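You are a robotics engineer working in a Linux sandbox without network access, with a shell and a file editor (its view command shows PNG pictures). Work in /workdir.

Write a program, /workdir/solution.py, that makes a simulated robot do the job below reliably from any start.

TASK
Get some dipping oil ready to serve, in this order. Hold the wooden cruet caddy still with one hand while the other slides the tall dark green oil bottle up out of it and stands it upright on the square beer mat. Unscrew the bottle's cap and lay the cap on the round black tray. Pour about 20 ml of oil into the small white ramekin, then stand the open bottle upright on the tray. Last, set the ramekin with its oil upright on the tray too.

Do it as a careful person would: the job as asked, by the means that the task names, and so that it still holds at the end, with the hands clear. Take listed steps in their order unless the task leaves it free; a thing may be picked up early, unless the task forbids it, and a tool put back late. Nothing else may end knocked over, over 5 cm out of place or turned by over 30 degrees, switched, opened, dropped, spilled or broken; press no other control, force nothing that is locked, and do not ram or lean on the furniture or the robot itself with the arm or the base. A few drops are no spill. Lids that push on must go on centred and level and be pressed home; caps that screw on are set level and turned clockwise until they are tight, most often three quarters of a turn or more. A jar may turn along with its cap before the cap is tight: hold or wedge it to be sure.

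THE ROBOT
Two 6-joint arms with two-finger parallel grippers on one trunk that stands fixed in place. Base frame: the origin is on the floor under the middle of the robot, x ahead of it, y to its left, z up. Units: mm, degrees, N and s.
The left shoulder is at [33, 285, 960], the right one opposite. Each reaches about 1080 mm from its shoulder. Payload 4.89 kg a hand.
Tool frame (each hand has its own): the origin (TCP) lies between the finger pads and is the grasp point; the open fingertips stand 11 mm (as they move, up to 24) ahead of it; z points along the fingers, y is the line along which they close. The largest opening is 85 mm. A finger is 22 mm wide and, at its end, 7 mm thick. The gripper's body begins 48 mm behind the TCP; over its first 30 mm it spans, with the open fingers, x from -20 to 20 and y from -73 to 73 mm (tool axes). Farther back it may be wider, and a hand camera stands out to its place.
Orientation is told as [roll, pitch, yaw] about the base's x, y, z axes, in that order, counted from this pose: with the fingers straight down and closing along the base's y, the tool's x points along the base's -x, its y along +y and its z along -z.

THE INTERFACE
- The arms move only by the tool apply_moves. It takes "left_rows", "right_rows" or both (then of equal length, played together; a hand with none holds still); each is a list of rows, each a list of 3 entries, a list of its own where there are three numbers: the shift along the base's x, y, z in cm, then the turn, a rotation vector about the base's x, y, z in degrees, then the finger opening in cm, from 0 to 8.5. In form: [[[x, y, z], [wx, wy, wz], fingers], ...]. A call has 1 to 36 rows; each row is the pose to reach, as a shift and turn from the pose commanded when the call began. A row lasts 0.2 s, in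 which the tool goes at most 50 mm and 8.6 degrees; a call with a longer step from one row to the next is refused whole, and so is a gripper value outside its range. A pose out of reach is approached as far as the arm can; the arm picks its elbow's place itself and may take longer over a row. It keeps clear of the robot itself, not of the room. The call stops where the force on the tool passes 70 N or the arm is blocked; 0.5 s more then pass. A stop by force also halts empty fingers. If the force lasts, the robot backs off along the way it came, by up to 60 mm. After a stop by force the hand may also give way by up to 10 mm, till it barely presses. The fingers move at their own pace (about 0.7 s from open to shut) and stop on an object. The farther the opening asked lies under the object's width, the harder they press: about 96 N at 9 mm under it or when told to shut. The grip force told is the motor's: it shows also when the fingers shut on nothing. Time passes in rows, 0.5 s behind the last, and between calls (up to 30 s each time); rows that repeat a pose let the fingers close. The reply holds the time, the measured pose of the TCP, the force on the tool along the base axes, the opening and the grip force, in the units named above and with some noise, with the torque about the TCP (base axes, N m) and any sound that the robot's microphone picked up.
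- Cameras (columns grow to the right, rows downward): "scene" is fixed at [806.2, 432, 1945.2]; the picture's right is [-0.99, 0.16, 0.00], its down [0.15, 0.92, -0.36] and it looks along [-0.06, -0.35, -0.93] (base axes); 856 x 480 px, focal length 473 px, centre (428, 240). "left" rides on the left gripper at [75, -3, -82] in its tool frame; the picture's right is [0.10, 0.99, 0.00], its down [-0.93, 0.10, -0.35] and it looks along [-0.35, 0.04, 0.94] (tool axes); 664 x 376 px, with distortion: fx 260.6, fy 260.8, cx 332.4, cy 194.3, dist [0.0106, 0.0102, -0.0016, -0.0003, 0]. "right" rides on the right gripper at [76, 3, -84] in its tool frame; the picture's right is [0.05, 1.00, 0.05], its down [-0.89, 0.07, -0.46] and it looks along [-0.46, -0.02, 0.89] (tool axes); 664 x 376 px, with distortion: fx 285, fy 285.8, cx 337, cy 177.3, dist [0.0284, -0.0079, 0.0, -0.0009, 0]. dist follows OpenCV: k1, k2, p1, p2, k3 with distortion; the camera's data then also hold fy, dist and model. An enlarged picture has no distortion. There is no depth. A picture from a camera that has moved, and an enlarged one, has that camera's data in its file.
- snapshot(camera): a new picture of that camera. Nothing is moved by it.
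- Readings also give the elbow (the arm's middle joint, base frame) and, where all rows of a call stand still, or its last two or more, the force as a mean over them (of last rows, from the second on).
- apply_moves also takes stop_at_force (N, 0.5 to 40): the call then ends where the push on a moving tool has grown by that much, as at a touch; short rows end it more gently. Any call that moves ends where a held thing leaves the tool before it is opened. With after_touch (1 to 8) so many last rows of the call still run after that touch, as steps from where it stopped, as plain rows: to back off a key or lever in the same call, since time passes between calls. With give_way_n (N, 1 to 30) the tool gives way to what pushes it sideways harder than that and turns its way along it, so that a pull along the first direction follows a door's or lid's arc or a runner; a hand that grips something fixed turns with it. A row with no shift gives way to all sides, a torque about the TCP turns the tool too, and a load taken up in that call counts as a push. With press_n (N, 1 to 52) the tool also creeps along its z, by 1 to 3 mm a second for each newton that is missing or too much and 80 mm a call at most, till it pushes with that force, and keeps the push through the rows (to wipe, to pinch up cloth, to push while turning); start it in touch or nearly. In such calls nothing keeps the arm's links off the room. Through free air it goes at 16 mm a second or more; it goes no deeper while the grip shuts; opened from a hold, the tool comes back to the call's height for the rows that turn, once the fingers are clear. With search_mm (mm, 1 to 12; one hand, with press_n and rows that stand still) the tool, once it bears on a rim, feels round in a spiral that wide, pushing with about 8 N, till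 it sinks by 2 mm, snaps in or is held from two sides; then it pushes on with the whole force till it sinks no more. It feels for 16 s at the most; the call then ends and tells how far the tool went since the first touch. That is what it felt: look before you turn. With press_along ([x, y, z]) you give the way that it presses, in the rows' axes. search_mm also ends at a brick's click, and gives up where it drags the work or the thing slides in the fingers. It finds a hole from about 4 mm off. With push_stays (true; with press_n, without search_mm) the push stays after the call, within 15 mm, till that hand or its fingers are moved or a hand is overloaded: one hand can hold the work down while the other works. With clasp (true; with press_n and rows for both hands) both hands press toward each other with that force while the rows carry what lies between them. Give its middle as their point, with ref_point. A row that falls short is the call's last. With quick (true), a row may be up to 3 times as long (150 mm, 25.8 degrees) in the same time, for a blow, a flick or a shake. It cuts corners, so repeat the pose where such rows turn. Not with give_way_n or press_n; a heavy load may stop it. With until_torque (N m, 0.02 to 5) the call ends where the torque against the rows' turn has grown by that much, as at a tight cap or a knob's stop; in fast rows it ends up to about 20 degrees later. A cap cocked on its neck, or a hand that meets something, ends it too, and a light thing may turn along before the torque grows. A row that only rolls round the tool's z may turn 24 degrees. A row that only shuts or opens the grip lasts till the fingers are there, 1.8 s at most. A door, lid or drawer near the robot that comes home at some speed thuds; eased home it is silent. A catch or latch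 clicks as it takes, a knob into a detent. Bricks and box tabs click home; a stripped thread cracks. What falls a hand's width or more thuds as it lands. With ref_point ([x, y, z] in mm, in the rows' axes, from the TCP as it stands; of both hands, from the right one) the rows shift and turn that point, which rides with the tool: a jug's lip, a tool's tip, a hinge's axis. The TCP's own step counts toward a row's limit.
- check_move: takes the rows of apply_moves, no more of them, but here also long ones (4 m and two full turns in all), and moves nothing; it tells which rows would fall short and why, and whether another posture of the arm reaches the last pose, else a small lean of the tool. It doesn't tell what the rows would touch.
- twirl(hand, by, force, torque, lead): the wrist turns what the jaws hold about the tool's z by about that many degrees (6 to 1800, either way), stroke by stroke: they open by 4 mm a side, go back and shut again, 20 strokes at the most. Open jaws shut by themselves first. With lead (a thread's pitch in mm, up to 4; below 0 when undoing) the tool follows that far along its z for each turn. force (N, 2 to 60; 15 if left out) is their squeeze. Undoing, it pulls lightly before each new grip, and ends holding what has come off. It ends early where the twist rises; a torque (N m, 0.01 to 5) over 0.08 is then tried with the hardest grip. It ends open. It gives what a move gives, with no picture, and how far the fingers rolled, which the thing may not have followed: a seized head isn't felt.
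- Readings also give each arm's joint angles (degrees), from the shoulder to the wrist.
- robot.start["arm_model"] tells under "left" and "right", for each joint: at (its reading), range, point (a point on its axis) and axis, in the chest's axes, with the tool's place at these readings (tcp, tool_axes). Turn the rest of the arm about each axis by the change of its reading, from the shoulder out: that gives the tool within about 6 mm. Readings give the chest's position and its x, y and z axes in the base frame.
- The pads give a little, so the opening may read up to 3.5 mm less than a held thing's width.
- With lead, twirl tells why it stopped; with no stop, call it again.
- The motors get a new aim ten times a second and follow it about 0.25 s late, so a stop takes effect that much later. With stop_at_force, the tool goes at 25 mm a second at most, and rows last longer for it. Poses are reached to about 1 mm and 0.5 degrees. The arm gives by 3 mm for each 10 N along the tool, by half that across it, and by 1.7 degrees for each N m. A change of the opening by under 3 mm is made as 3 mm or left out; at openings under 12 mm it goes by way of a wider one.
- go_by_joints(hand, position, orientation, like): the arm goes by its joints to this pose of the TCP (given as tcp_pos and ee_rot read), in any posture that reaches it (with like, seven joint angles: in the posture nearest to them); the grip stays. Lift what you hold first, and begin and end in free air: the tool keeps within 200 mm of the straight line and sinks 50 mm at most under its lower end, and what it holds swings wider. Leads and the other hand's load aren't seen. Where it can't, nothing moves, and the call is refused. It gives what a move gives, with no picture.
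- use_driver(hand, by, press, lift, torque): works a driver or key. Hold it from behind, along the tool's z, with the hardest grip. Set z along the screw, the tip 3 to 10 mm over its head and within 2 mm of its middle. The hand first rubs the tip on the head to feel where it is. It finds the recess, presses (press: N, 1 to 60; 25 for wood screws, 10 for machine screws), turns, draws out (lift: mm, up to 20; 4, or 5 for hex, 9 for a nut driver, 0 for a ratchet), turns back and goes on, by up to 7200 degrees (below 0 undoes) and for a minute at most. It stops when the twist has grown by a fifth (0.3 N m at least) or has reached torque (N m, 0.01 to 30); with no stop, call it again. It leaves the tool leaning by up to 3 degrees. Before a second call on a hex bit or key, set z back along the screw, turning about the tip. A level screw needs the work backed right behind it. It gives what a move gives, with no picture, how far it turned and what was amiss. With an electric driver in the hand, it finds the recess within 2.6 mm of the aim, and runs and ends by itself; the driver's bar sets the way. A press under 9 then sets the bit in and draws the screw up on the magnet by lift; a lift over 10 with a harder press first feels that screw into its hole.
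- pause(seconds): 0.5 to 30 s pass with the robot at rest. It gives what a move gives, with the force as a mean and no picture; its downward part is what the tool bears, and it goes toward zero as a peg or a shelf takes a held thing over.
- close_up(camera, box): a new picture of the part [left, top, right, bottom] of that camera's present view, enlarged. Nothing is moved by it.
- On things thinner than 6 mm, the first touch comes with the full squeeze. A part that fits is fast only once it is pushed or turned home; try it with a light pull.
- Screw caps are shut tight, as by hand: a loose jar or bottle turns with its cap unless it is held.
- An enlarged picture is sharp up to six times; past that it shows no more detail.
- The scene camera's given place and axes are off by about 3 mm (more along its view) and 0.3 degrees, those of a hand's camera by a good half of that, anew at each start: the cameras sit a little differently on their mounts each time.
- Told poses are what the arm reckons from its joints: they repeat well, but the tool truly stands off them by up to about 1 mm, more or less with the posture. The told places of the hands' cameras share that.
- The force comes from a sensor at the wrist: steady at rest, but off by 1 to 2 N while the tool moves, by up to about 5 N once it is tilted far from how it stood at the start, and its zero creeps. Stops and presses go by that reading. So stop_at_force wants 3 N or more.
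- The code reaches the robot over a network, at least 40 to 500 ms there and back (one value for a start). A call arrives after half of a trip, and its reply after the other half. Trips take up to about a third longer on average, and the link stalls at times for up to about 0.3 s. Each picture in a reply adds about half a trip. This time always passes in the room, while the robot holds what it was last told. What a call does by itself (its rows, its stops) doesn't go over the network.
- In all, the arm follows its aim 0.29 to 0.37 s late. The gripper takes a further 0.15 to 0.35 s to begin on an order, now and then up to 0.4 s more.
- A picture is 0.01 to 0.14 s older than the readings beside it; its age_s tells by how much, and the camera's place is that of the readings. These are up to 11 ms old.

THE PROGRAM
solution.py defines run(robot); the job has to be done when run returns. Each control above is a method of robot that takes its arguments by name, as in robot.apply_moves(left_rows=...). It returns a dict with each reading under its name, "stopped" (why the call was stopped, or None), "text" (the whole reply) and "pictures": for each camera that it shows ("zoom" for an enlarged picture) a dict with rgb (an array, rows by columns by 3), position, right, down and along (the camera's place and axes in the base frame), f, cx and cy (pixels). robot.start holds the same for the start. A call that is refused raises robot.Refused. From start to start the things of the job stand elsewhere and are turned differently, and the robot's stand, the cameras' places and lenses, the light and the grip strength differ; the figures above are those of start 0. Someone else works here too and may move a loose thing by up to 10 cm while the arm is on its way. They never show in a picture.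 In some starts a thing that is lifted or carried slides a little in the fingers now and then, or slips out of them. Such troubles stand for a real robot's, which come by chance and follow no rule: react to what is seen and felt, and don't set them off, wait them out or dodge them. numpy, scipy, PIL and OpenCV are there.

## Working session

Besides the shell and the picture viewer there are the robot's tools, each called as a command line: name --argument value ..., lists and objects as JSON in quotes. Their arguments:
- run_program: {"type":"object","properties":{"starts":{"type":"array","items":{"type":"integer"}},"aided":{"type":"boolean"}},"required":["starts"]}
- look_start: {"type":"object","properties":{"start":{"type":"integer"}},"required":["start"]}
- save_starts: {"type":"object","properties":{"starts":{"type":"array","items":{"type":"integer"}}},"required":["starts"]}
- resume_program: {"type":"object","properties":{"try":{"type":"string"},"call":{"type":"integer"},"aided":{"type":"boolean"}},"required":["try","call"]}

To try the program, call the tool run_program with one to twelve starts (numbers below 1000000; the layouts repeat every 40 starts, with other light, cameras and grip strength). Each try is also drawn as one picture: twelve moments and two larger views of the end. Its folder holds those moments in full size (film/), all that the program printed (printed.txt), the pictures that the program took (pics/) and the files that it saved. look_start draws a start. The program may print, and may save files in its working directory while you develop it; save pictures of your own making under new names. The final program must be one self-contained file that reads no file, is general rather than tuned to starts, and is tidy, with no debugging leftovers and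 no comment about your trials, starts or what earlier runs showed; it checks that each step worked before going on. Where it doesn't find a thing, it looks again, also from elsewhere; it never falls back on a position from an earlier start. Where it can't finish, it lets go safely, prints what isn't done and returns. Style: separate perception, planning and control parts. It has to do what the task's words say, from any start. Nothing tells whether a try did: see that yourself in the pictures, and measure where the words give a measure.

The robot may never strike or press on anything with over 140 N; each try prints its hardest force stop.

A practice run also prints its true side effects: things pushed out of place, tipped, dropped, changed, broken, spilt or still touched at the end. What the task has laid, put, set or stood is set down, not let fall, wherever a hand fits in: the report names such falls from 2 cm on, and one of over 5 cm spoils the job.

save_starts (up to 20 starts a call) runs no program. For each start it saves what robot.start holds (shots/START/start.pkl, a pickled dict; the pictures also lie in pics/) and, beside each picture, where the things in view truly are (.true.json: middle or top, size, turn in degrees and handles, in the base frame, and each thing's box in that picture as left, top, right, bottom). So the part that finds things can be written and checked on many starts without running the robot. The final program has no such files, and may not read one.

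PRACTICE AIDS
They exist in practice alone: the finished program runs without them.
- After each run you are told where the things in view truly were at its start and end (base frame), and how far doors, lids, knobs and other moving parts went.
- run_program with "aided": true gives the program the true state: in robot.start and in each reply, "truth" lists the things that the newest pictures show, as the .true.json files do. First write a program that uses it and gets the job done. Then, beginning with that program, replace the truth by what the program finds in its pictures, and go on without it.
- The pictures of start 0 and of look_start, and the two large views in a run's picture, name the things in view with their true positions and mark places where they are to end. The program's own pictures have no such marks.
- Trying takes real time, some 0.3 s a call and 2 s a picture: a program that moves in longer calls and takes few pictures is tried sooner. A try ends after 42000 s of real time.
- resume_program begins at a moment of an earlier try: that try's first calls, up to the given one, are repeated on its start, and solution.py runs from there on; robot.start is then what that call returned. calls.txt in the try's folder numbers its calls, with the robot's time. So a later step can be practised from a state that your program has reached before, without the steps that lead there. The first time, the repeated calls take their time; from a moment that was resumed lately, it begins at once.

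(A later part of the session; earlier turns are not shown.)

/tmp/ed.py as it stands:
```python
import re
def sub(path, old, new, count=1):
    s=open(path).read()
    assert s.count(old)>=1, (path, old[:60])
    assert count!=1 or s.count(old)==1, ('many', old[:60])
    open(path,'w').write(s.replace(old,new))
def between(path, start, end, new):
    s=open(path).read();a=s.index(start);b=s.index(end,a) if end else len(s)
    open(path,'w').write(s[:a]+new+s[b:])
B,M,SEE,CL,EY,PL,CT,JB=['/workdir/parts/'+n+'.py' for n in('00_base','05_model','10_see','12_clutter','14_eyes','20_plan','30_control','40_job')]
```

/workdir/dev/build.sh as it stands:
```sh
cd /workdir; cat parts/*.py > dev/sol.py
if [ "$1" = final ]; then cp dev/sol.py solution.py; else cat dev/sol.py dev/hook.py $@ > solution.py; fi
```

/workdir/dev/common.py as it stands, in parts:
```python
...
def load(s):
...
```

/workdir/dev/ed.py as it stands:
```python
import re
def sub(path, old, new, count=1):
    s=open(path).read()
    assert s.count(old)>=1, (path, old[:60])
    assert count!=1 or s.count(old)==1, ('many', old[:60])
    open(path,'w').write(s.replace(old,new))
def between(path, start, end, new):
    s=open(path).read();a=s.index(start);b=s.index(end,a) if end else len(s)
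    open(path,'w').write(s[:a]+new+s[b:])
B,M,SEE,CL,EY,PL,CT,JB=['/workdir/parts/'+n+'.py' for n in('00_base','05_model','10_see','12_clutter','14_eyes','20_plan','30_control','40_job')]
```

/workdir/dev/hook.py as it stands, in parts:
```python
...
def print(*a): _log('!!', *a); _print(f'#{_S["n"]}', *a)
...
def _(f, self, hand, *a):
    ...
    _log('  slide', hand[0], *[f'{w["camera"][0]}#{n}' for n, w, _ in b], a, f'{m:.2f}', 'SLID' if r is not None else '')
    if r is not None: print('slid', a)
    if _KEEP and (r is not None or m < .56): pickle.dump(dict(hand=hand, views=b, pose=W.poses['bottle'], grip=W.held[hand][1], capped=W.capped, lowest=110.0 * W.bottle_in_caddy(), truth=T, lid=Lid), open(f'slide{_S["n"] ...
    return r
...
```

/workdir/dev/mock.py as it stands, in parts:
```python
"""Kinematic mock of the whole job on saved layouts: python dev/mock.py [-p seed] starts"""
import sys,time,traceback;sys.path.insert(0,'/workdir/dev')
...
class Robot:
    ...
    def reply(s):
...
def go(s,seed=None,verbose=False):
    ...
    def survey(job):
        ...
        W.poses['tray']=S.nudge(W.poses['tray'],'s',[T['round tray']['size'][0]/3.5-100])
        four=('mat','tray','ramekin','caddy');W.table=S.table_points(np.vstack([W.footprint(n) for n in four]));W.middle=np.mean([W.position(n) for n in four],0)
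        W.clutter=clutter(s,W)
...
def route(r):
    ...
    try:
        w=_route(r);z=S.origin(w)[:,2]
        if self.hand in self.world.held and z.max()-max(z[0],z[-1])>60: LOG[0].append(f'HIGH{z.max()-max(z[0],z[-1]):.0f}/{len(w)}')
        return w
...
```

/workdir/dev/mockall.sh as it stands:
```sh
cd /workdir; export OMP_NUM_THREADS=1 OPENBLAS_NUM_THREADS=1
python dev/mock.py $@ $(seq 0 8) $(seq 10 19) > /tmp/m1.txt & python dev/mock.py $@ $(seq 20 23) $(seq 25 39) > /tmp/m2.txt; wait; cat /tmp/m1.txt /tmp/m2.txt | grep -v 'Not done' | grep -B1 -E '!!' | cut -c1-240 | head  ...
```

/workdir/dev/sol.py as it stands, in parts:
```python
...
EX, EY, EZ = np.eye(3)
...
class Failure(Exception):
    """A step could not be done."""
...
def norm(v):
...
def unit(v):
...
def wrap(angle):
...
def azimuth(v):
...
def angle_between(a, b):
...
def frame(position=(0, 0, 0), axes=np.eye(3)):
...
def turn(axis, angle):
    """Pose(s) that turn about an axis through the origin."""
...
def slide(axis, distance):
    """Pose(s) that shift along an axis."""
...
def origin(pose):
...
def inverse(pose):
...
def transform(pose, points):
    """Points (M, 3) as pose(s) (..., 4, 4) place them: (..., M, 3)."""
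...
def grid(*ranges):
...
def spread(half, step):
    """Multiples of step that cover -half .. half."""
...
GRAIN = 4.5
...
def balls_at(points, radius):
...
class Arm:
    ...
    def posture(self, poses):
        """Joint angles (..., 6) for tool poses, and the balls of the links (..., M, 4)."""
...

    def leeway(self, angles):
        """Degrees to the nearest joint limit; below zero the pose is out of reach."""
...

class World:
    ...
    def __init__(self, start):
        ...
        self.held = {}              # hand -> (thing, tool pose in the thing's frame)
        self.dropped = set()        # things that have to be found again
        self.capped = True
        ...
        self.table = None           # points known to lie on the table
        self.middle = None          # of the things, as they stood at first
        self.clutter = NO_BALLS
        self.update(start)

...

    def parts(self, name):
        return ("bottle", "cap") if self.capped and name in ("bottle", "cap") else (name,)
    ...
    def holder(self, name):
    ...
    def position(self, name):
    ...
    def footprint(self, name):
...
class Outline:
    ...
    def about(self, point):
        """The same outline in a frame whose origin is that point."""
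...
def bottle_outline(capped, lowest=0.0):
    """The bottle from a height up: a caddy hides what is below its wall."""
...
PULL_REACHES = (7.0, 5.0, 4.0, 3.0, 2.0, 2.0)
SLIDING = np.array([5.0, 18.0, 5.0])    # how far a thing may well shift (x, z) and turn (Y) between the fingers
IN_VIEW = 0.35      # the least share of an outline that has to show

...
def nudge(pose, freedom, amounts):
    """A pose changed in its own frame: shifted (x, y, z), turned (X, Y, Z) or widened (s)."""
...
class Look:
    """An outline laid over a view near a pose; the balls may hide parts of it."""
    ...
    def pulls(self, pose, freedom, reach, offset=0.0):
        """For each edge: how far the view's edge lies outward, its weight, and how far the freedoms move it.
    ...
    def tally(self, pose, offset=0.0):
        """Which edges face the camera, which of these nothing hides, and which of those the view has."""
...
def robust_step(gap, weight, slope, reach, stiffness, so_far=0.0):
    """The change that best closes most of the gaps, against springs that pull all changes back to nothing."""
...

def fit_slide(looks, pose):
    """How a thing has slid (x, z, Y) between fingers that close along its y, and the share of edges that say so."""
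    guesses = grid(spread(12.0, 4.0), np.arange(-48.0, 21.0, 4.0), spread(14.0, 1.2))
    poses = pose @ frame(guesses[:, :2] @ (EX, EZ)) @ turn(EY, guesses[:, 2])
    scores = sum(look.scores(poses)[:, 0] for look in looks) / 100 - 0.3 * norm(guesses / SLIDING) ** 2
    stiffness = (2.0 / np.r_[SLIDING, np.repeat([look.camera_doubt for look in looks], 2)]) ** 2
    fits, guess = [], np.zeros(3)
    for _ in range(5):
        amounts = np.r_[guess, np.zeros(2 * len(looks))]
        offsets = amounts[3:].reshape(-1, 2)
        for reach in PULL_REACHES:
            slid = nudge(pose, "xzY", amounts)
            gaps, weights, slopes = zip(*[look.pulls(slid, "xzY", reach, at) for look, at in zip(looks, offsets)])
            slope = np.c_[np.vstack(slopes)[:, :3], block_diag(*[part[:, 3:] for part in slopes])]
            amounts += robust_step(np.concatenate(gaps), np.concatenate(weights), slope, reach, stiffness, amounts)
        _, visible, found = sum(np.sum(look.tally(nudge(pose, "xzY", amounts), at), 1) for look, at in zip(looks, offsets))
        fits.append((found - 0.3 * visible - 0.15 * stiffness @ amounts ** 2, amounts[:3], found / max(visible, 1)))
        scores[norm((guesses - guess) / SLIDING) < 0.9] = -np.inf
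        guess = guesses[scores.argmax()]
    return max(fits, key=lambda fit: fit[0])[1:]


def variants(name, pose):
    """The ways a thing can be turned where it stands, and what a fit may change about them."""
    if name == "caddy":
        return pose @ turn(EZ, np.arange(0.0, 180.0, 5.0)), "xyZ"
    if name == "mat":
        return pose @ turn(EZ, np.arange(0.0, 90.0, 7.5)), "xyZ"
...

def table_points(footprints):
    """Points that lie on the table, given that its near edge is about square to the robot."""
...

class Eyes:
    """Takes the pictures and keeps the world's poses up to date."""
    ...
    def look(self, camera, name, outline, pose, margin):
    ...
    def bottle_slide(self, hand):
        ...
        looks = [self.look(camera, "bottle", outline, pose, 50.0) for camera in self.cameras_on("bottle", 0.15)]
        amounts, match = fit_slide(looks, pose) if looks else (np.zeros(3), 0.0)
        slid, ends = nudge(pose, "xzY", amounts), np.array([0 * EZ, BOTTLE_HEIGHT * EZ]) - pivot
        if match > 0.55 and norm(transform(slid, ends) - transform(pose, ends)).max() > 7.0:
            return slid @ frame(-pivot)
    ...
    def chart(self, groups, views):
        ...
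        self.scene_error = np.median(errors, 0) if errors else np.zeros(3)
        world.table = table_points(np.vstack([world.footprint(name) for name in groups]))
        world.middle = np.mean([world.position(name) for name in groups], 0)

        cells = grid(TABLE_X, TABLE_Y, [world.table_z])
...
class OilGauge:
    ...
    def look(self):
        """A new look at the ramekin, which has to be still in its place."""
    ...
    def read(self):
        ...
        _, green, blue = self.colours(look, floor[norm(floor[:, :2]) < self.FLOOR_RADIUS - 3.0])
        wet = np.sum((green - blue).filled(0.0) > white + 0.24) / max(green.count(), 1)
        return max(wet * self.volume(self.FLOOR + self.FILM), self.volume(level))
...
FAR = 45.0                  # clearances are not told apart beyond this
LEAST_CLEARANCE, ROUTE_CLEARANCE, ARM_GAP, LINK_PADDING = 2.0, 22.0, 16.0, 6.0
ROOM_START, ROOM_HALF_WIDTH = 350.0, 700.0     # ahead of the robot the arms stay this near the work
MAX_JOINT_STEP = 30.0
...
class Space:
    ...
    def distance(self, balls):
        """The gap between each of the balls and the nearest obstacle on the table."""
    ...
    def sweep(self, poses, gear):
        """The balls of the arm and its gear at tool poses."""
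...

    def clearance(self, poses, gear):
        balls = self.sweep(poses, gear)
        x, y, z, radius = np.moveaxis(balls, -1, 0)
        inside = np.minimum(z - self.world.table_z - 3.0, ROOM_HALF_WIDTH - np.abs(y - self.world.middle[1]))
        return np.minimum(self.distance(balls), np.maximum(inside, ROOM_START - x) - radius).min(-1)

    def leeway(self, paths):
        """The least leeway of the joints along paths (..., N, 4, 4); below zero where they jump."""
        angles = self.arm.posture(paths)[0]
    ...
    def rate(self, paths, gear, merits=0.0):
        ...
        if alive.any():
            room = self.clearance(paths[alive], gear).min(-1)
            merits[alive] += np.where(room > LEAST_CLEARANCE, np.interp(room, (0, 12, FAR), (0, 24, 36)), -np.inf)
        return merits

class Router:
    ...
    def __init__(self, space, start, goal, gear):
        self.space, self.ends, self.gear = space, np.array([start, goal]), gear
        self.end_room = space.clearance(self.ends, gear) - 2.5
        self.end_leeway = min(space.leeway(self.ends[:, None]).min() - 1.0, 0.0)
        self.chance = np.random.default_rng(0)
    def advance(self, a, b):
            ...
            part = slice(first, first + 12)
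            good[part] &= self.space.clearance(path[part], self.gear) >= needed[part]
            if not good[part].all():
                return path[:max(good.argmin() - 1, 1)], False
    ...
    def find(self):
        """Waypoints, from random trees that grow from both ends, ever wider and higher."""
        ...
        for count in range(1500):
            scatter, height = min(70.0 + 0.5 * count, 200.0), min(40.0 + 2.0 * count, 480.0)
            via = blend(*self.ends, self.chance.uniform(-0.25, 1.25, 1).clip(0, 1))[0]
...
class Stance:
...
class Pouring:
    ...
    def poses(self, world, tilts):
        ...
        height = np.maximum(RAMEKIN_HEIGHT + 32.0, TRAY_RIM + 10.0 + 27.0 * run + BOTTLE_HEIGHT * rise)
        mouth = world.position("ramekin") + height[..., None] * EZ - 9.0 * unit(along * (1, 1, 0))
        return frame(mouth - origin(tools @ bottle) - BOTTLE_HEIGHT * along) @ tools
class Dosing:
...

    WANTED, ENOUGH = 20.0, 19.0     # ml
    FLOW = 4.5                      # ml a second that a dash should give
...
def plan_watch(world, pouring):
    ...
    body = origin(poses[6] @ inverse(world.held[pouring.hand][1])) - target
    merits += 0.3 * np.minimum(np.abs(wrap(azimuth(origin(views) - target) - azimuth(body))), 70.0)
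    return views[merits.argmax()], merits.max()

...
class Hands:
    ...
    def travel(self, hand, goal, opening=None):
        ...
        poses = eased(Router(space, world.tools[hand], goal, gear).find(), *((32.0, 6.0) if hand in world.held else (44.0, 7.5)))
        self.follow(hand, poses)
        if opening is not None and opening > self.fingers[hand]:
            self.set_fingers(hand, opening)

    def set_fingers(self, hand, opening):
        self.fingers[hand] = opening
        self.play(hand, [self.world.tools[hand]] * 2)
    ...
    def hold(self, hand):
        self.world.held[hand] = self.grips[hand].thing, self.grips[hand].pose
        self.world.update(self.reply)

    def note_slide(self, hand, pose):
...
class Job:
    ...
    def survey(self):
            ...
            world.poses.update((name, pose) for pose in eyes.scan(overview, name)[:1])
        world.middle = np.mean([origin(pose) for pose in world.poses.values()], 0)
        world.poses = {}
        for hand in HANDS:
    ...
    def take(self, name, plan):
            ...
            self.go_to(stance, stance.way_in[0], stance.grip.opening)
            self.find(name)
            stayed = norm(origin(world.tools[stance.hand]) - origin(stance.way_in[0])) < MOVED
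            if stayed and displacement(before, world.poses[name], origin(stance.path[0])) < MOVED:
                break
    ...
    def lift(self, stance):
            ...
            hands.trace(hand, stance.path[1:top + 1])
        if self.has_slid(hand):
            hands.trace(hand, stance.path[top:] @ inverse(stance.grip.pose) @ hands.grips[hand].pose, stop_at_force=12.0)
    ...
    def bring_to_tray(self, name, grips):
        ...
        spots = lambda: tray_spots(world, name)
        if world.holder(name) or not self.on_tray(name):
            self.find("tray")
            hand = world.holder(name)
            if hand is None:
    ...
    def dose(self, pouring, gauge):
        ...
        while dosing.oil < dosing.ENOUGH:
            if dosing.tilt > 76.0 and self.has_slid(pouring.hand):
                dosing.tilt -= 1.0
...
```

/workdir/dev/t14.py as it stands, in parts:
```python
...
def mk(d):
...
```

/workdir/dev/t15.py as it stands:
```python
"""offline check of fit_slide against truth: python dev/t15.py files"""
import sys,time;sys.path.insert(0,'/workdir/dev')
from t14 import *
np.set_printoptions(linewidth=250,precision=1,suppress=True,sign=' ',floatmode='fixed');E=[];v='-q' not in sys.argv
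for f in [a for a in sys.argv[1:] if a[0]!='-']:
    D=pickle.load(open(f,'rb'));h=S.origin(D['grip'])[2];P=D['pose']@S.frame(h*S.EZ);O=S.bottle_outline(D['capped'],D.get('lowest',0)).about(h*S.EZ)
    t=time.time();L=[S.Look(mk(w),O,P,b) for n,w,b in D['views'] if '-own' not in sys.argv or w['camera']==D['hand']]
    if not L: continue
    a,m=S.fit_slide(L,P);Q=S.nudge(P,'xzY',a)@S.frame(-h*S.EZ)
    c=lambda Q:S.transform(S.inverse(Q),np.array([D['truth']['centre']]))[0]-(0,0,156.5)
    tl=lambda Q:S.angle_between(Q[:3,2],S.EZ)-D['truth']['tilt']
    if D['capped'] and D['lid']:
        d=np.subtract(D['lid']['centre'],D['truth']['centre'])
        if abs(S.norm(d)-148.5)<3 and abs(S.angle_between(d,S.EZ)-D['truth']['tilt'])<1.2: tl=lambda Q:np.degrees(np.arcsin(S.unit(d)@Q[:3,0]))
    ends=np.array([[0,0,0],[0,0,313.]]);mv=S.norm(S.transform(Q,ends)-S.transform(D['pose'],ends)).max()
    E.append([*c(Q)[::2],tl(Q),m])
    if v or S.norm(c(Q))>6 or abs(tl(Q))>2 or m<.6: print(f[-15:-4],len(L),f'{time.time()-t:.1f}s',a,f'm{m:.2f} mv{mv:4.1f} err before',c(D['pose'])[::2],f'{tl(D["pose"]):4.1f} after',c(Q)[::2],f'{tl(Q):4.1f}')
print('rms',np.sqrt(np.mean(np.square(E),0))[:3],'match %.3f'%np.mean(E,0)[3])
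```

```bash
cd /workdir && python - <<'E'
import sys;sys.path.insert(0,'dev')
from ed import *
sub(EY,'> white + 0.24)','> white + 0.18)')
between(SEE,'def fit_slide','def variants','''def fit_slide(looks, pose):
    """How a thing has slid (x, z, Y) between fingers that close along its y, with the doubt about each.

    The doubt is endless where the looks find too few of its edges.
    """
    guesses = grid(spread(12.0, 4.0), np.arange(-48.0, 21.0, 4.0), spread(14.0, 1.2))
    poses = pose @ frame(guesses[:, :2] @ (EX, EZ)) @ turn(EY, guesses[:, 2])
    scores = sum(look.scores(poses)[:, 0] for look in looks) / 100 - 0.3 * norm(guesses / SLIDING) ** 2
    stiffness = (2.0 / np.r_[SLIDING, np.repeat([look.camera_doubt for look in looks], 2)]) ** 2
    fits, guess = [], np.zeros(3)
    for _ in range(5):
        amounts = np.r_[guess, np.zeros(2 * len(looks))]
        offsets = amounts[3:].reshape(-1, 2)
        for reach in PULL_REACHES:
            slid = nudge(pose, "xzY", amounts)
            gaps, weights, slopes = zip(*[look.pulls(slid, "xzY", reach, at) for look, at in zip(looks, offsets)])
            slope = np.c_[np.vstack(slopes)[:, :3], block_diag(*[part[:, 3:] for part in slopes])]
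            amounts += robust_step(np.concatenate(gaps), np.concatenate(weights), slope, reach, stiffness, amounts)
        _, visible, found = np.hstack([look.tally(nudge(pose, "xzY", amounts), at) for look, at in zip(looks, offsets)])
        doubts = 2.0 * np.diag(np.linalg.inv(slope[found].T @ slope[found] + np.diag(stiffness))) ** 0.5
        fits.append((found.sum() - 0.3 * visible.sum() - 0.15 * stiffness @ amounts ** 2, amounts[:3], found.sum() / max(visible.sum(), 1), doubts[:3], amounts[3:]))
        scores[norm((guesses - guess) / SLIDING) < 0.9] = -np.inf
        guess = guesses[scores.argmax()]
    return fits


''')
open('dev/t15.py','w').write('''"""offline check of fit_slide against truth: python dev/t15.py files"""
import sys,time;sys.path.insert(0,'/workdir/dev')
from t14 import *
np.set_printoptions(linewidth=250,precision=1,suppress=True,sign=' ',floatmode='fixed')
def case(f):
    D=pickle.load(open(f,'rb'));h=S.origin(D['grip'])[2];P=D['pose']@S.frame(h*S.EZ);O=S.bottle_outline(D['capped'],D.get('lowest',0)).about(h*S.EZ)
    L=[S.Look(mk(w),O,P,b) for n,w,b in D['views']]
    def err(a):
        Q=S.nudge(P,'xzY',a)@S.frame(-h*S.EZ);c=S.transform(S.inverse(Q),np.array([D['truth']['centre']]))[0]-(0,0,156.5)
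        return np.r_[c[::2],S.angle_between(Q[:3,2],S.EZ)-D['truth']['tilt']]
    return D,L,P,err
if __name__=='__main__':
  for f in sys.argv[1:]:
    D,L,P,err=case(f)
    if not L: continue
    F=S.fit_slide(L,P);b=max(F,key=lambda f:f[0]);e=err(b[1]);e0=err([0,0,0])
    if abs(e[1])>7 or abs(e0[1])>9: print(f[-15:-4],len(L),'tilt%2.0f'%D['truth']['tilt'],e0,'fit',b[1],'sd',b[3],'m%.2f gain%4.1f'%(b[2],b[0]-F[0][0]),'first z%5.1f'%F[0][1][1],'->',e,'BAD' if abs(e[1])>7 else '')
''')
E
sh dev/build.sh; python dev/t15.py runs/01[56]_start*/slide*.pkl
```

```text
54/slide033 2 tilt 6 [  5.6 -41.8  -2.9] fit [  2.5 -38.3  -2.1] sd [ 2.6  1.8  0.6] m0.79 gain19.0 first z -1.9 -> [-0.2 -3.6 -0.9] 
54/slide039 2 tilt13 [ 27.2 -34.7 -12.5] fit [ 4.8 -1.3 -9.9] sd [ 2.4  4.8  0.5] m0.43 gain12.1 first z  0.4 -> [  1.5 -35.5  -2.6] BAD
73/slide120 2 tilt60 [-0.6 -2.9  0.2] fit [ -1.7 -25.7   0.1] sd [ 1.3  1.6  0.3] m0.67 gain 5.6 first z-15.0 -> [  1.0  22.8   0.3] BAD
73/slide124 2 tilt60 [-0.1 -3.2 -0.0] fit [ -1.5 -26.6  -0.1] sd [ 1.4  1.7  0.4] m0.63 gain 5.2 first z-15.5 -> [ 1.6 23.4 -0.1] BAD
73/slide155 2 tilt70 [-0.3  4.3  0.3] fit [-2.6 -3.0 -0.7] sd [ 1.3  2.3  0.4] m0.74 gain 0.0 first z -3.0 -> [ 2.8  7.2 -0.1] BAD
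73/slide159 2 tilt70 [ 0.8  4.6  0.2] fit [-2.5 -3.5 -0.8] sd [ 1.4  2.4  0.5] m0.68 gain 0.0 first z -3.5 -> [ 3.8  8.1 -0.2] BAD
76/slide063 2 tilt 0 [-0.2 10.0  0.1] fit [-0.9  6.8  0.2] sd [ 1.5  3.0  0.2] m0.85 gain 0.0 first z  6.9 -> [ 1.0  3.2  0.1] 
00/slide101 2 tilt68 [-1.1 -8.7  3.0] fit [-1.3 -0.5 -3.2] sd [ 1.4  2.6  0.4] m0.76 gain37.5 first z  3.0 -> [ 1.7 -8.3  0.9] BAD
00/slide110 2 tilt72 [ -0.6 -12.1   2.9] fit [-0.9  0.8 -4.0] sd [ 1.5  3.5  0.4] m0.68 gain32.4 first z  5.2 -> [  1.8 -12.9   0.2] BAD
00/slide139 2 tilt82 [  2.1 -13.0   0.2] fit [ 0.0 -8.4  0.9] sd [ 1.6  4.7  0.8] m0.74 gain 0.0 first z -8.3 -> [ 1.6 -4.5  0.9] 
44/slide039 2 tilt 2 [ -8.2 -12.9  -1.8] fit [ -3.3 -14.1   3.1] sd [ 2.4  2.0  0.8] m0.86 gain17.9 first z  0.5 -> [ 0.6  1.1  1.0] 
44/slide102 2 tilt65 [ 0.4 -9.5  0.8] fit [-1.0 -9.9 -0.5] sd [ 1.3  1.2  0.3] m0.81 gain26.3 first z  1.9 -> [ 1.7  0.5  0.4] 
44/slide179 2 tilt 1 [  1.5 -10.1  -0.7] fit [-1.0 -8.3 -0.8] sd [ 1.5  1.8  0.2] m0.79 gain26.2 first z -3.0 -> [ 2.9 -1.7 -0.4] 
54/slide032 2 tilt16 [-10.9  -8.2   2.1] fit [ -1.3 -23.1   3.5] sd [ 2.2  3.0  0.6] m0.70 gain11.3 first z -5.0 -> [-3.4 14.5 -1.4] BAD
54/slide038 2 tilt 1 [-3.9 14.8 -0.7] fit [-2.9 18.0 -0.4] sd [ 2.1  3.3  0.3] m0.88 gain15.1 first z -3.9 -> [-2.0 -3.2 -0.3] 
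54/slide102 2 tilt66 [ -3.2 -14.6  -0.0] fit [ -3.4 -11.8  -0.8] sd [ 1.3  0.9  0.2] m0.88 gain32.4 first z -1.1 -> [ 0.7 -2.8 -0.3] 
54/slide115 2 tilt74 [ 0.6 -4.9  1.0] fit [ 1.7  3.3 -3.3] sd [ 1.3  3.4  0.3] m0.85 gain16.4 first z  3.8 -> [-0.2 -8.1 -0.2] BAD
54/slide141 2 tilt80 [ 1.3  3.7  0.1] fit [ 0.0 -9.0 -0.2] sd [ 1.4  6.1  0.4] m0.69 gain 0.0 first z -8.9 -> [  1.4  12.6   0.1] BAD
54/slide170 2 tilt85 [  1.2  12.2   0.2] fit [ 0.1  7.6 -0.1] sd [ 1.3  2.5  0.5] m0.64 gain 1.0 first z  7.5 -> [ 1.1  4.6  0.2] 
82/slide099 2 tilt67 [-3.6  1.0 -1.1] fit [  1.2  11.6   2.4] sd [ 1.8  1.8  0.5] m0.58 gain 8.6 first z  7.0 -> [ -5.8 -10.8   0.5] BAD
82/slide112 2 tilt75 [ -5.4 -11.2   0.3] fit [-2.3 -3.5 -1.4] sd [ 2.0  1.7  0.3] m0.61 gain 4.3 first z -2.5 -> [-2.1 -7.7 -0.6] BAD
88/slide098 2 tilt66 [ 2.2 -2.9 -0.1] fit [  0.9 -11.1   1.7] sd [ 1.4  3.1  0.4] m0.73 gain12.8 first z  1.3 -> [ 0.0  8.2  1.0] BAD
88/slide103 2 tilt69 [-0.4  7.9  1.4] fit [-1.0 -4.2 -0.5] sd [ 1.5  4.3  0.5] m0.53 gain 0.7 first z -2.9 -> [  0.9  12.1   1.1] BAD
88/slide107 2 tilt72 [-0.6  8.0  1.1] fit [ -2.4 -16.9  -2.4] sd [ 1.5  4.4  0.5] m0.55 gain 2.8 first z -6.9 -> [ 3.9 24.8 -0.5] BAD
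88/slide112 2 tilt75 [ 5.0 25.5 -0.7] fit [-1.1  9.9 -1.2] sd [ 1.4  3.1  0.3] m0.66 gain12.6 first z -6.5 -> [ 6.5 15.4 -1.5] BAD
88/slide117 2 tilt76 [ 6.0 15.2 -1.3] fit [  0.6 -19.6   0.7] sd [ 1.5  4.2  0.4] m0.63 gain 3.3 first z 11.8 -> [ 4.7 34.9 -0.8] BAD
88/slide122 2 tilt76 [ 5.0 34.8 -0.6] fit [-0.2 25.4  0.0] sd [ 1.4  2.3  0.3] m0.64 gain20.4 first z  3.9 -> [ 5.2  9.3 -0.6] BAD
96/slide155 2 tilt86 [-0.8  6.5  0.9] fit [-1.7 -4.0  1.5] sd [ 3.3  3.7  1.1] m0.54 gain 0.0 first z -4.0 -> [-0.2 10.5  2.2] BAD
96/slide167 2 tilt86 [-1.1  6.0  0.4] fit [-0.4 -1.7 -2.2] sd [ 1.4  5.6  0.4] m0.62 gain 3.2 first z -4.6 -> [ 0.8  7.7 -1.6] BAD
99/slide034 2 tilt 0 [ -2.1 -30.6   0.3] fit [ -0.7 -26.6   0.2] sd [ 1.8  2.8  0.6] m0.96 gain20.2 first z -2.5 -> [-1.0 -4.0  0.4] 
99/slide040 2 tilt 0 [ -2.9 -13.5   0.1] fit [-2.6 -9.3 -0.4] sd [ 1.7  2.9  0.2] m0.82 gain31.4 first z  3.8 -> [-1.1 -4.2  0.4] 
99/slide146 2 tilt84 [ 1.1 -9.8  0.3] fit [  0.2 -10.6  -0.1] sd [ 1.5  4.2  0.6] m0.72 gain 0.3 first z-12.8 -> [ 1.0  0.7  0.2] 
99/slide164 2 tilt86 [ 0.6  7.3  0.6] fit [  0.6 -14.8  -0.7] sd [ 1.4  5.2  0.6] m0.62 gain 2.7 first z -1.4 -> [  0.5  22.1   0.0] BAD
99/slide169 2 tilt87 [ 0.7 21.4 -0.2] fit [  0.4 -11.0   1.0] sd [ 1.4  4.0  0.6] m0.63 gain 0.0 first z-11.0 -> [-0.3 32.3  0.6] BAD
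99/slide186 2 tilt86 [-0.1 33.1  1.1] fit [ 3.4 25.8 -2.2] sd [ 1.3  2.9  0.4] m0.65 gain 0.7 first z -0.7 -> [-3.5  7.5 -0.5] BAD
```

```bash
cd /workdir && python - <<'E'
import sys;sys.path.insert(0,'dev')
from ed import *
between(SEE,'def fit_slide','def variants','''def settle_slide(looks, pose, guess, play):
    """Pulls a slide of about this play onto the edges of several looks; returns its merit, and the slide."""
    stiffness = (2.0 / np.r_[play, np.repeat([look.camera_doubt for look in looks], 2)]) ** 2
    amounts = np.r_[guess, np.zeros(2 * len(looks))]
    offsets = amounts[3:].reshape(-1, 2)
    for reach in PULL_REACHES:
        slid = nudge(pose, "xzY", amounts)
        gaps, weights, slopes = zip(*[look.pulls(slid, "xzY", reach, at) for look, at in zip(looks, offsets)])
        slope = np.c_[np.vstack(slopes)[:, :3], block_diag(*[part[:, 3:] for part in slopes])]
        amounts += robust_step(np.concatenate(gaps), np.concatenate(weights), slope, reach, stiffness, amounts)
    _, visible, found = np.hstack([look.tally(nudge(pose, "xzY", amounts), at) for look, at in zip(looks, offsets)])
    return found.sum() - 0.3 * visible.sum() - 0.15 * stiffness @ amounts ** 2, amounts[:3]


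def fit_slide(looks, pose):
    """How a thing has slid (x, z, Y) between fingers that close along its y, and how many more edges fit that way."""
    guesses = grid(spread(12.0, 4.0), np.arange(-48.0, 21.0, 4.0), spread(14.0, 1.2))
    poses = pose @ frame(guesses[:, :2] @ (EX, EZ)) @ turn(EY, guesses[:, 2])
    scores = sum(look.scores(poses)[:, 0] for look in looks) / 100 - 0.3 * norm(guesses / SLIDING) ** 2
    fits, guess = [], np.zeros(3)
    for _ in range(5):
        fits.append(settle_slide(looks, pose, guess, SLIDING))
        scores[norm((guesses - guess) / SLIDING) < 0.9] = -np.inf
        guess = guesses[scores.argmax()]
    merit, amounts = max(fits, key=lambda fit: fit[0])
    return amounts, merit - settle_slide(looks, pose, np.zeros(3), PLAY)[0]


''')
sub(SEE,'IN_VIEW = 0.35','PLAY = np.array([1.0, 1.0, 0.15])       # and how far it may be off without having slid\nIN_VIEW = 0.35')
between('dev/t15.py',"    F=S.fit_slide",None,'''    a,g=S.fit_slide(L,P);e=err(a);e0=err([0,0,0]);sz=lambda e:S.norm(e*(1,1,4))
    R.append((g,f[-15:-4].replace('/slide','#'),sz(e0),sz(e)))
  print(' '.join('%s:%.0f(%.0f>%.0f)'%(n,g,a,b) for g,n,a,b in sorted(R)[::-1] if g>6 or a>9),len(R))
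''')
sub('dev/t15.py',"  for f in sys","  R=[]\n  for f in sys")
E
sh dev/build.sh; python dev/t15.py runs/01[56]_start*/slide*.pkl
```

```text
76#185:68(16>1) 76#172:53(10>1) 76#210:50(12>1) 76#168:48(10>1) 73#086:47(9>2) 76#156:42(10>2) 76#160:42(10>1) 00#101:40(15>9) 54#102:39(15>3) 76#164:39(10>1) 00#110:38(17>13) 44#179:36(11>4) 76#152:36(10>2) 96#176:35(10>1) 99#040:34(14>5) 44#102:30(10>2) 44#039:29(17>4) 76#148:29(10>2) 76#176:28(10>1) 73#044:28(17>2) 54#115:25(6>8) 99#034:25(31>4) 54#033:23(44>5) 00#038:23(9>2) 82#099:20(6>12) 54#032:18(16>16) 73#215:17(9>4) 88#112:16(26>18) 73#137:16(3>4) 54#038:15(16>4) 88#098:15(4>9) 00#169:14(14>8) 73#207:13(5>1) 54#039:13(67>37) 73#199:12(4>2) 97#125:12(6>1) 82#112:12(13>8) 73#195:12(4>2) 73#218:10(5>3) 99#169:10(21>32) 76#135:10(10>8) 73#159:10(5>9) 73#203:10(5>2) 76#113:10(2>1) 73#142:9(4>4) 76#130:9(3>1) 73#155:9(4>8) 73#171:9(4>2) 88#208:9(5>7) 76#063:8(10>3) 76#126:7(3>1) 88#107:7(9>25) 88#122:7(35>11) 76#109:7(3>1) 76#075:7(3>2) 00#139:7(13>6) 99#146:7(10>2) 81#176:7(3>8) 96#130:6(2>6) 73#089:6(3>3) 54#170:5(12>5) 73#049:4(11>6) 88#127:2(10>5) 99#186:1(33>9) 88#103:-0(10>13) 88#117:-9(17>35) 97
```

```bash
cd /workdir
python - <<'E'
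import sys;sys.path.insert(0,'dev')
from ed import *
sub(EY,'amounts, match = fit_slide','amounts, gain = fit_slide')
sub(EY,'if match > 0.55 and norm(transform(slid','if gain > 16.0 and norm(transform(slid')
sub('dev/hook.py',"(r is not None or m < .56)","m > 11")
sub('dev/hook.py',"print('slid', a)","print('slid', a, round(m))")
sub(JB,'if dosing.tilt > 76.0 and self.has_slid','if self.has_slid')
sub(PL,'''    merits += 0.3 * np.minimum(np.abs(wrap(azimuth(origin(views) - target) - azimuth(body))), 70.0)
''','''    aside = np.abs(wrap(azimuth(origin(views) - target) - azimuth(body)))
    merits += np.interp(aside, (0, 70, 125, 180), (0, 21, 21, 11))
''')
sub(PL,'- 9.0 * unit(along * (1, 1, 0))','- 5.0 * unit(along * (1, 1, 0))')
sub(PL,'WANTED, ENOUGH = 20.0, 19.0','WANTED, ENOUGH = 20.0, 18.5')
sub(PL,'ROOM_START, ROOM_HALF_WIDTH = 350.0, 700.0     # ahead of the robot the arms stay this near the work','ROOM_START = 350.0          # from here on ahead, the arms keep between the sides of the work')
sub(PL,'''        inside = np.minimum(z - self.world.table_z - 3.0, ROOM_HALF_WIDTH - np.abs(y - self.world.middle[1]))
''','''        inside = np.min([z - self.world.table_z - 3.0, y - self.world.sides[0], self.world.sides[1] - y], 0)
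''')
sub(M,'''        self.middle = None          # of the things, as they stood at first
''','''        self.middle = None          # of the things, as they stood at first
        self.sides = None           # least and greatest y at which there is surely no wall
''')
sub(M,'''    def parts(self, name):''','''    def outline_work(self):
        """Takes the table and the free room around it from where the things stand."""
        corners = np.vstack([self.footprint(name) for name in self.poses])
        nearest, ends = corners[corners[:, 0].argmin()], corners[corners[:, 1].argsort()[[0, -1]]]
        ends[:, 0] = np.minimum(ends[:, 0], nearest[0] + 0.14 * np.abs(ends[:, 1] - nearest[1]))
        self.table = np.vstack([corners, ends])     # its near edge is about square to the robot
        self.middle = np.mean([self.position(name) for name in self.poses], 0)
        self.sides = min(self.middle[1] - 610.0, ends[0, 1] - 150.0), max(self.middle[1] + 610.0, ends[1, 1] + 150.0)

    def parts(self, name):''')
between(EY,'def table_points','class Eyes','')
sub(EY,'''        world.table = table_points(np.vstack([world.footprint(name) for name in groups]))
        world.middle = np.mean([world.position(name) for name in groups], 0)
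''','''        world.outline_work()
''')
sub(JB,'''        world.middle = np.mean([origin(pose) for pose in world.poses.values()], 0)
''','''        if not world.poses:
            raise Failure("none of the things is to be seen")
        world.outline_work()
''')
sub('dev/mock.py',"W.table=S.table_points(np.vstack([W.footprint(n) for n in four]));W.middle=np.mean([W.position(n) for n in four],0)","b=W.poses.pop('bottle');W.outline_work();W.poses['bottle']=b")
sub('dev/mock.py',"f'HIGH{z.max()-max(z[0],z[-1]):.0f}/{len(w)}'","f'HIGH{z.max()-max(z[0],z[-1]):.0f}{self.world.held[self.hand][0][0]}'")
sub('dev/mockall.sh',"HIGH[0-9/]+","HIGH[0-9]+[a-z]")
sub(JB,'''        if world.holder(name) or not self.on_tray(name):
            self.find("tray")
''','''        if world.holder(name) or name in world.dropped or not self.on_tray(name):
            world.dropped.discard(name)
            self.find("tray")
''')
sub(JB,'''            self.find(name)
            self.world.dropped.remove(name)
''','''            self.find(name)
''')
sub(CT,'''        self.world.held[hand] = self.grips[hand].thing, self.grips[hand].pose
''','''        self.world.held[hand] = self.grips[hand].thing, self.grips[hand].pose
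        self.world.dropped.discard(self.grips[hand].thing)
''')
sub(M,'# things that have to be found again','# things that have to be found and taken up again')
E
sh dev/build.sh; sh dev/mockall.sh; cat dev/dump.py
```

```text
22 cpu139 sim27 
     !!Trying to stand the bottle on the beer mat: no way was found to hold the caddy and draw out the bottle SLIDE(0,0) SLIDE(0,0) L+cad(52) 
--
29 cpu31 sim311 SLIDE(35,-15) L+cad(65) R+cad(17) m42 lean0 L+bot(16) L-(47) SLIDE(35,15) SLIDE(35,15) 
     !!Trying to leave the caddy in its place: the right hand finds no clear way R+bot(11) L-(66) watch(336,49,-126) R-(40) L+bot(41) L-(48) L+ram(50) HIGH175r L-(64) SLIDE(35,15) SLIDE(35,15) L+cad(65)
--
36 cpu57 sim91 SLIDE(105,0) L+cad(55) R+cad(53) m40 lean0 L+bot(22) L-(10) SLIDE(105,0) SLIDE(105,0) L+cad(53) 
     !!Trying to unscrew the cap: no way was found to take the bottle 
 0 cpu HIGH142r  1 cpu HIGH245r  2 cpu HIGH103r  3 cpu HIGH292b HIGH78r  4 cpu HIGH115r  6 cpu HIGH157b HIGH300b HIGH211r  7 cpu HIGH83r  8 cpu HIGH178r 11 cpu HIGH80r 12 cpu HIGH82r 13 cpu HIGH154r 14 cpu HIGH87b HIGH124b HIGH300b HIGH241r 15 cpu HIGH127r 16 cpu HIGH76b HIGH83r 17 cpu HIGH171r 18 cpu HIGH181r 20 cpu HIGH116r 21 cpu HIGH67b HIGH237r 23 cpu HIGH120r 25 cpu HIGH236r 26 cpu HIGH63r 27 cpu HIGH89r 28 cpu HIGH93r 29 cpu HIGH175r 30 cpu HIGH258b HIGH190b 31 cpu HIGH82r 32 cpu HIGH76b HIGH90r 33 cpu HIGH68b HIGH144r 34 cpu HIGH63r 37 cpu HIGH61r 38 cpu HIGH211r 39 cpu HIGH83r 
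def _dump(robot, r):
    h = min(HANDS, key=lambda h: r[h + '_grip_width'])
    def go(poses):
        nonlocal r
        here = tool_pose(r, h)
        rows = [[(s / 10).tolist(), w.tolist(), 0.0] for s, w in zip(origin(poses) - origin(here), turn_between(here, poses))]
        r = robot.apply_moves(**{h + '_rows': rows}); print(r['stopped'], r[h + '_tcp_pos'], r[h + '_ee_rot'], r[h + '_grip_width'])
    P = tool_pose(r, h); z = P[:3, 2]
    go(blend(P, frame((650, origin(P)[1], 1200), P[:3, :3]), np.linspace(0, 1, 21)[1:]))
    P = tool_pose(r, h); pitch = 90 - angle_between(z, -EZ)
    Q = frame((800, origin(P)[1], 1300), (turn(unit(np.cross(z, EZ)), pitch + 20) @ P)[:3, :3])
    go(blend(P, Q, np.linspace(0, 1, 25)[1:]))
    go(tool_pose(r, h) @ turn(EZ, np.linspace(0, 170, 24)[1:]))
    robot.pause(seconds=10); robot.snapshot(camera=h)
def run(robot): _dump(robot, robot.start)
```

```bash
cd /workdir && python - <<'E'
import sys;sys.path.insert(0,'dev')
from ed import *
between(PL,'    def clearance(','    def leeway(','''    def clearance(self, poses, gear):
        """The least gap to the table and the things at tool poses, and how far the arm is past the work's sides."""
        balls, (low, high) = self.sweep(poses, gear), self.world.sides
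        x, y, z, radius = np.moveaxis(balls, -1, 0)
        gaps = np.minimum(self.distance(balls), np.maximum(z - self.world.table_z - 3.0, ROOM_START - x) - radius)
        return gaps.min(-1), (np.minimum(np.maximum(low - y, y - high), x - ROOM_START) + radius).max(-1, initial=0.0)

''')
sub(PL,'''            room = self.clearance(paths[alive], gear).min(-1)
            merits[alive] += np.where(room > LEAST_CLEARANCE, np.interp(room, (0, 12, FAR), (0, 24, 36)), -np.inf)
''','''            room, overreach = self.clearance(paths[alive], gear)
            merits[alive] += np.interp(room.min(-1), (LEAST_CLEARANCE, 12, FAR), (4, 24, 36), left=-np.inf)
            merits[alive] -= np.interp(overreach.max(-1), (0, MAX_OVERREACH), (0, 30), right=np.inf)
''')
sub(PL,'ROOM_START = 350.0          # from here on ahead, the arms keep between the sides of the work\n','ROOM_START = 350.0          # from here on ahead, the arms keep between the sides of the work\nMAX_OVERREACH = 90.0        # or, where they have to, go this far past them\n')
sub(PL,'''        self.end_room = space.clearance(self.ends, gear) - 2.5
''','''        room, overreach = space.clearance(self.ends, gear)
        self.end_room, self.overreach = room - 2.5, overreach.max() + 1.0
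''')
sub(PL,'''            good[part] &= self.space.clearance(path[part], self.gear) >= needed[part]
''','''            room, overreach = self.space.clearance(path[part], self.gear)
            good[part] &= (room >= needed[part]) & (overreach < self.overreach)
''')
sub(PL,'''            scatter, height = min(''','''            self.overreach = max(self.overreach, np.interp(count, (100, 700), (0, MAX_OVERREACH)))
            scatter, height = min(''')
sub(CT,'''        self.follow(hand, poses)
        if opening is not None and''','''        try:
            self.follow(hand, poses)
        finally:
            if "blocked" in (self.reply["stopped"] or ""):
                world.note_obstacle(hand, poses)
        if opening is not None and''')
sub(M,'''    def parts(self, name):''','''    def note_obstacle(self, hand, way):
        """Marks the room just ahead of an arm that was blocked on a way as taken."""
        at = norm(origin(way - self.tools[hand])).argmin()
        now, before, after = self.arms[hand].posture(np.array([self.tools[hand], *way.take([at - 1, at + 1], 0, mode="clip")]))[1]
        marks = now[:, :3] + unit((after - before)[:, :3]) * (now[:, 3:] + GRAIN)
        self.clutter = np.vstack([self.clutter, balls_at(marks[marks[:, 0] > 300.0], GRAIN)])

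    def parts(self, name):''')
E
sh dev/build.sh; sh dev/mockall.sh | head -8 | cut -c1-250; grep -h SLIDE /tmp/m[12].txt | cut -c1-200
```

```text
 0 cpu HIGH139r  1 cpu HIGH157r  2 cpu HIGH103r  3 cpu HIGH292b HIGH78r  4 cpu HIGH115r  6 cpu HIGH157b HIGH300b HIGH211r  7 cpu HIGH83r  8 cpu HIGH178r 11 cpu HIGH80r 12 cpu HIGH82r 13 cpu HIGH337r 14 cpu HIGH87b HIGH124b HIGH300b HIGH241r 15 cpu HI
 4 cpu11 sim284 SLIDE(35,0) L+cad(53) L+cad(39) m35 lean0 R+bot(16) R-(32) SLIDE(35,0) SLIDE(35,0) L+cad(57) R+bot(28) L-(55) watch(245,41,-126) R-(33) L+ram(42) HIGH115r L-(60)
22 cpu103 sim297 SLIDE(105,0) L+cad(52) L+cad(44) m35 lean0 R+bot(14) R-(12) SLIDE(105,0) SLIDE(105,0) L+cad(55) R+bot(15) L-(62) watch(336,49,-126) R-(41) L+bot(35) L-(51) L+ram(49) L-(48)
29 cpu30 sim318 SLIDE(35,-15) L+cad(65) R+cad(17) m42 lean0 L+bot(16) L-(47) SLIDE(35,15) SLIDE(35,15) L+cad(65) R+bot(22) L-(49) watch(336,49,-126) R-(37) L+bot(44) L-(48) L+ram(50) L-(58)
33 cpu14 sim289 SLIDE(35,30) L+cad(25) L+cad(51) m35 lean18 R+bot(23) R-(48) SLIDE(35,-30) SLIDE(35,-30) L+cad(42) R+bot(50) L-(46) HIGH68b watch(336,49,159) R-(16) L+ram(45) HIGH144r L-(50)
```

```bash
cd /workdir; ls; ls runs | tail -20; wc -l parts/*.py; cat dev/build.sh
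```

```text
dev
parts
pics
runs
shots
solution.py
start0
013_start69
013_start7
013_start73
013_start76
015_start44
015_start54
015_start73
015_start76
016_start100
016_start44
016_start54
016_start81
016_start82
016_start85
016_start88
016_start90
016_start92
016_start96
016_start97
016_start99
   173 parts/00_base.py
   219 parts/05_model.py
   377 parts/10_see.py
    58 parts/12_clutter.py
   238 parts/14_eyes.py
   558 parts/20_plan.py
   133 parts/30_control.py
   360 parts/40_job.py
  2116 total
cd /workdir; cat parts/*.py > dev/sol.py
if [ "$1" = final ]; then cp dev/sol.py solution.py; else cat dev/sol.py dev/hook.py $@ > solution.py; fi
```

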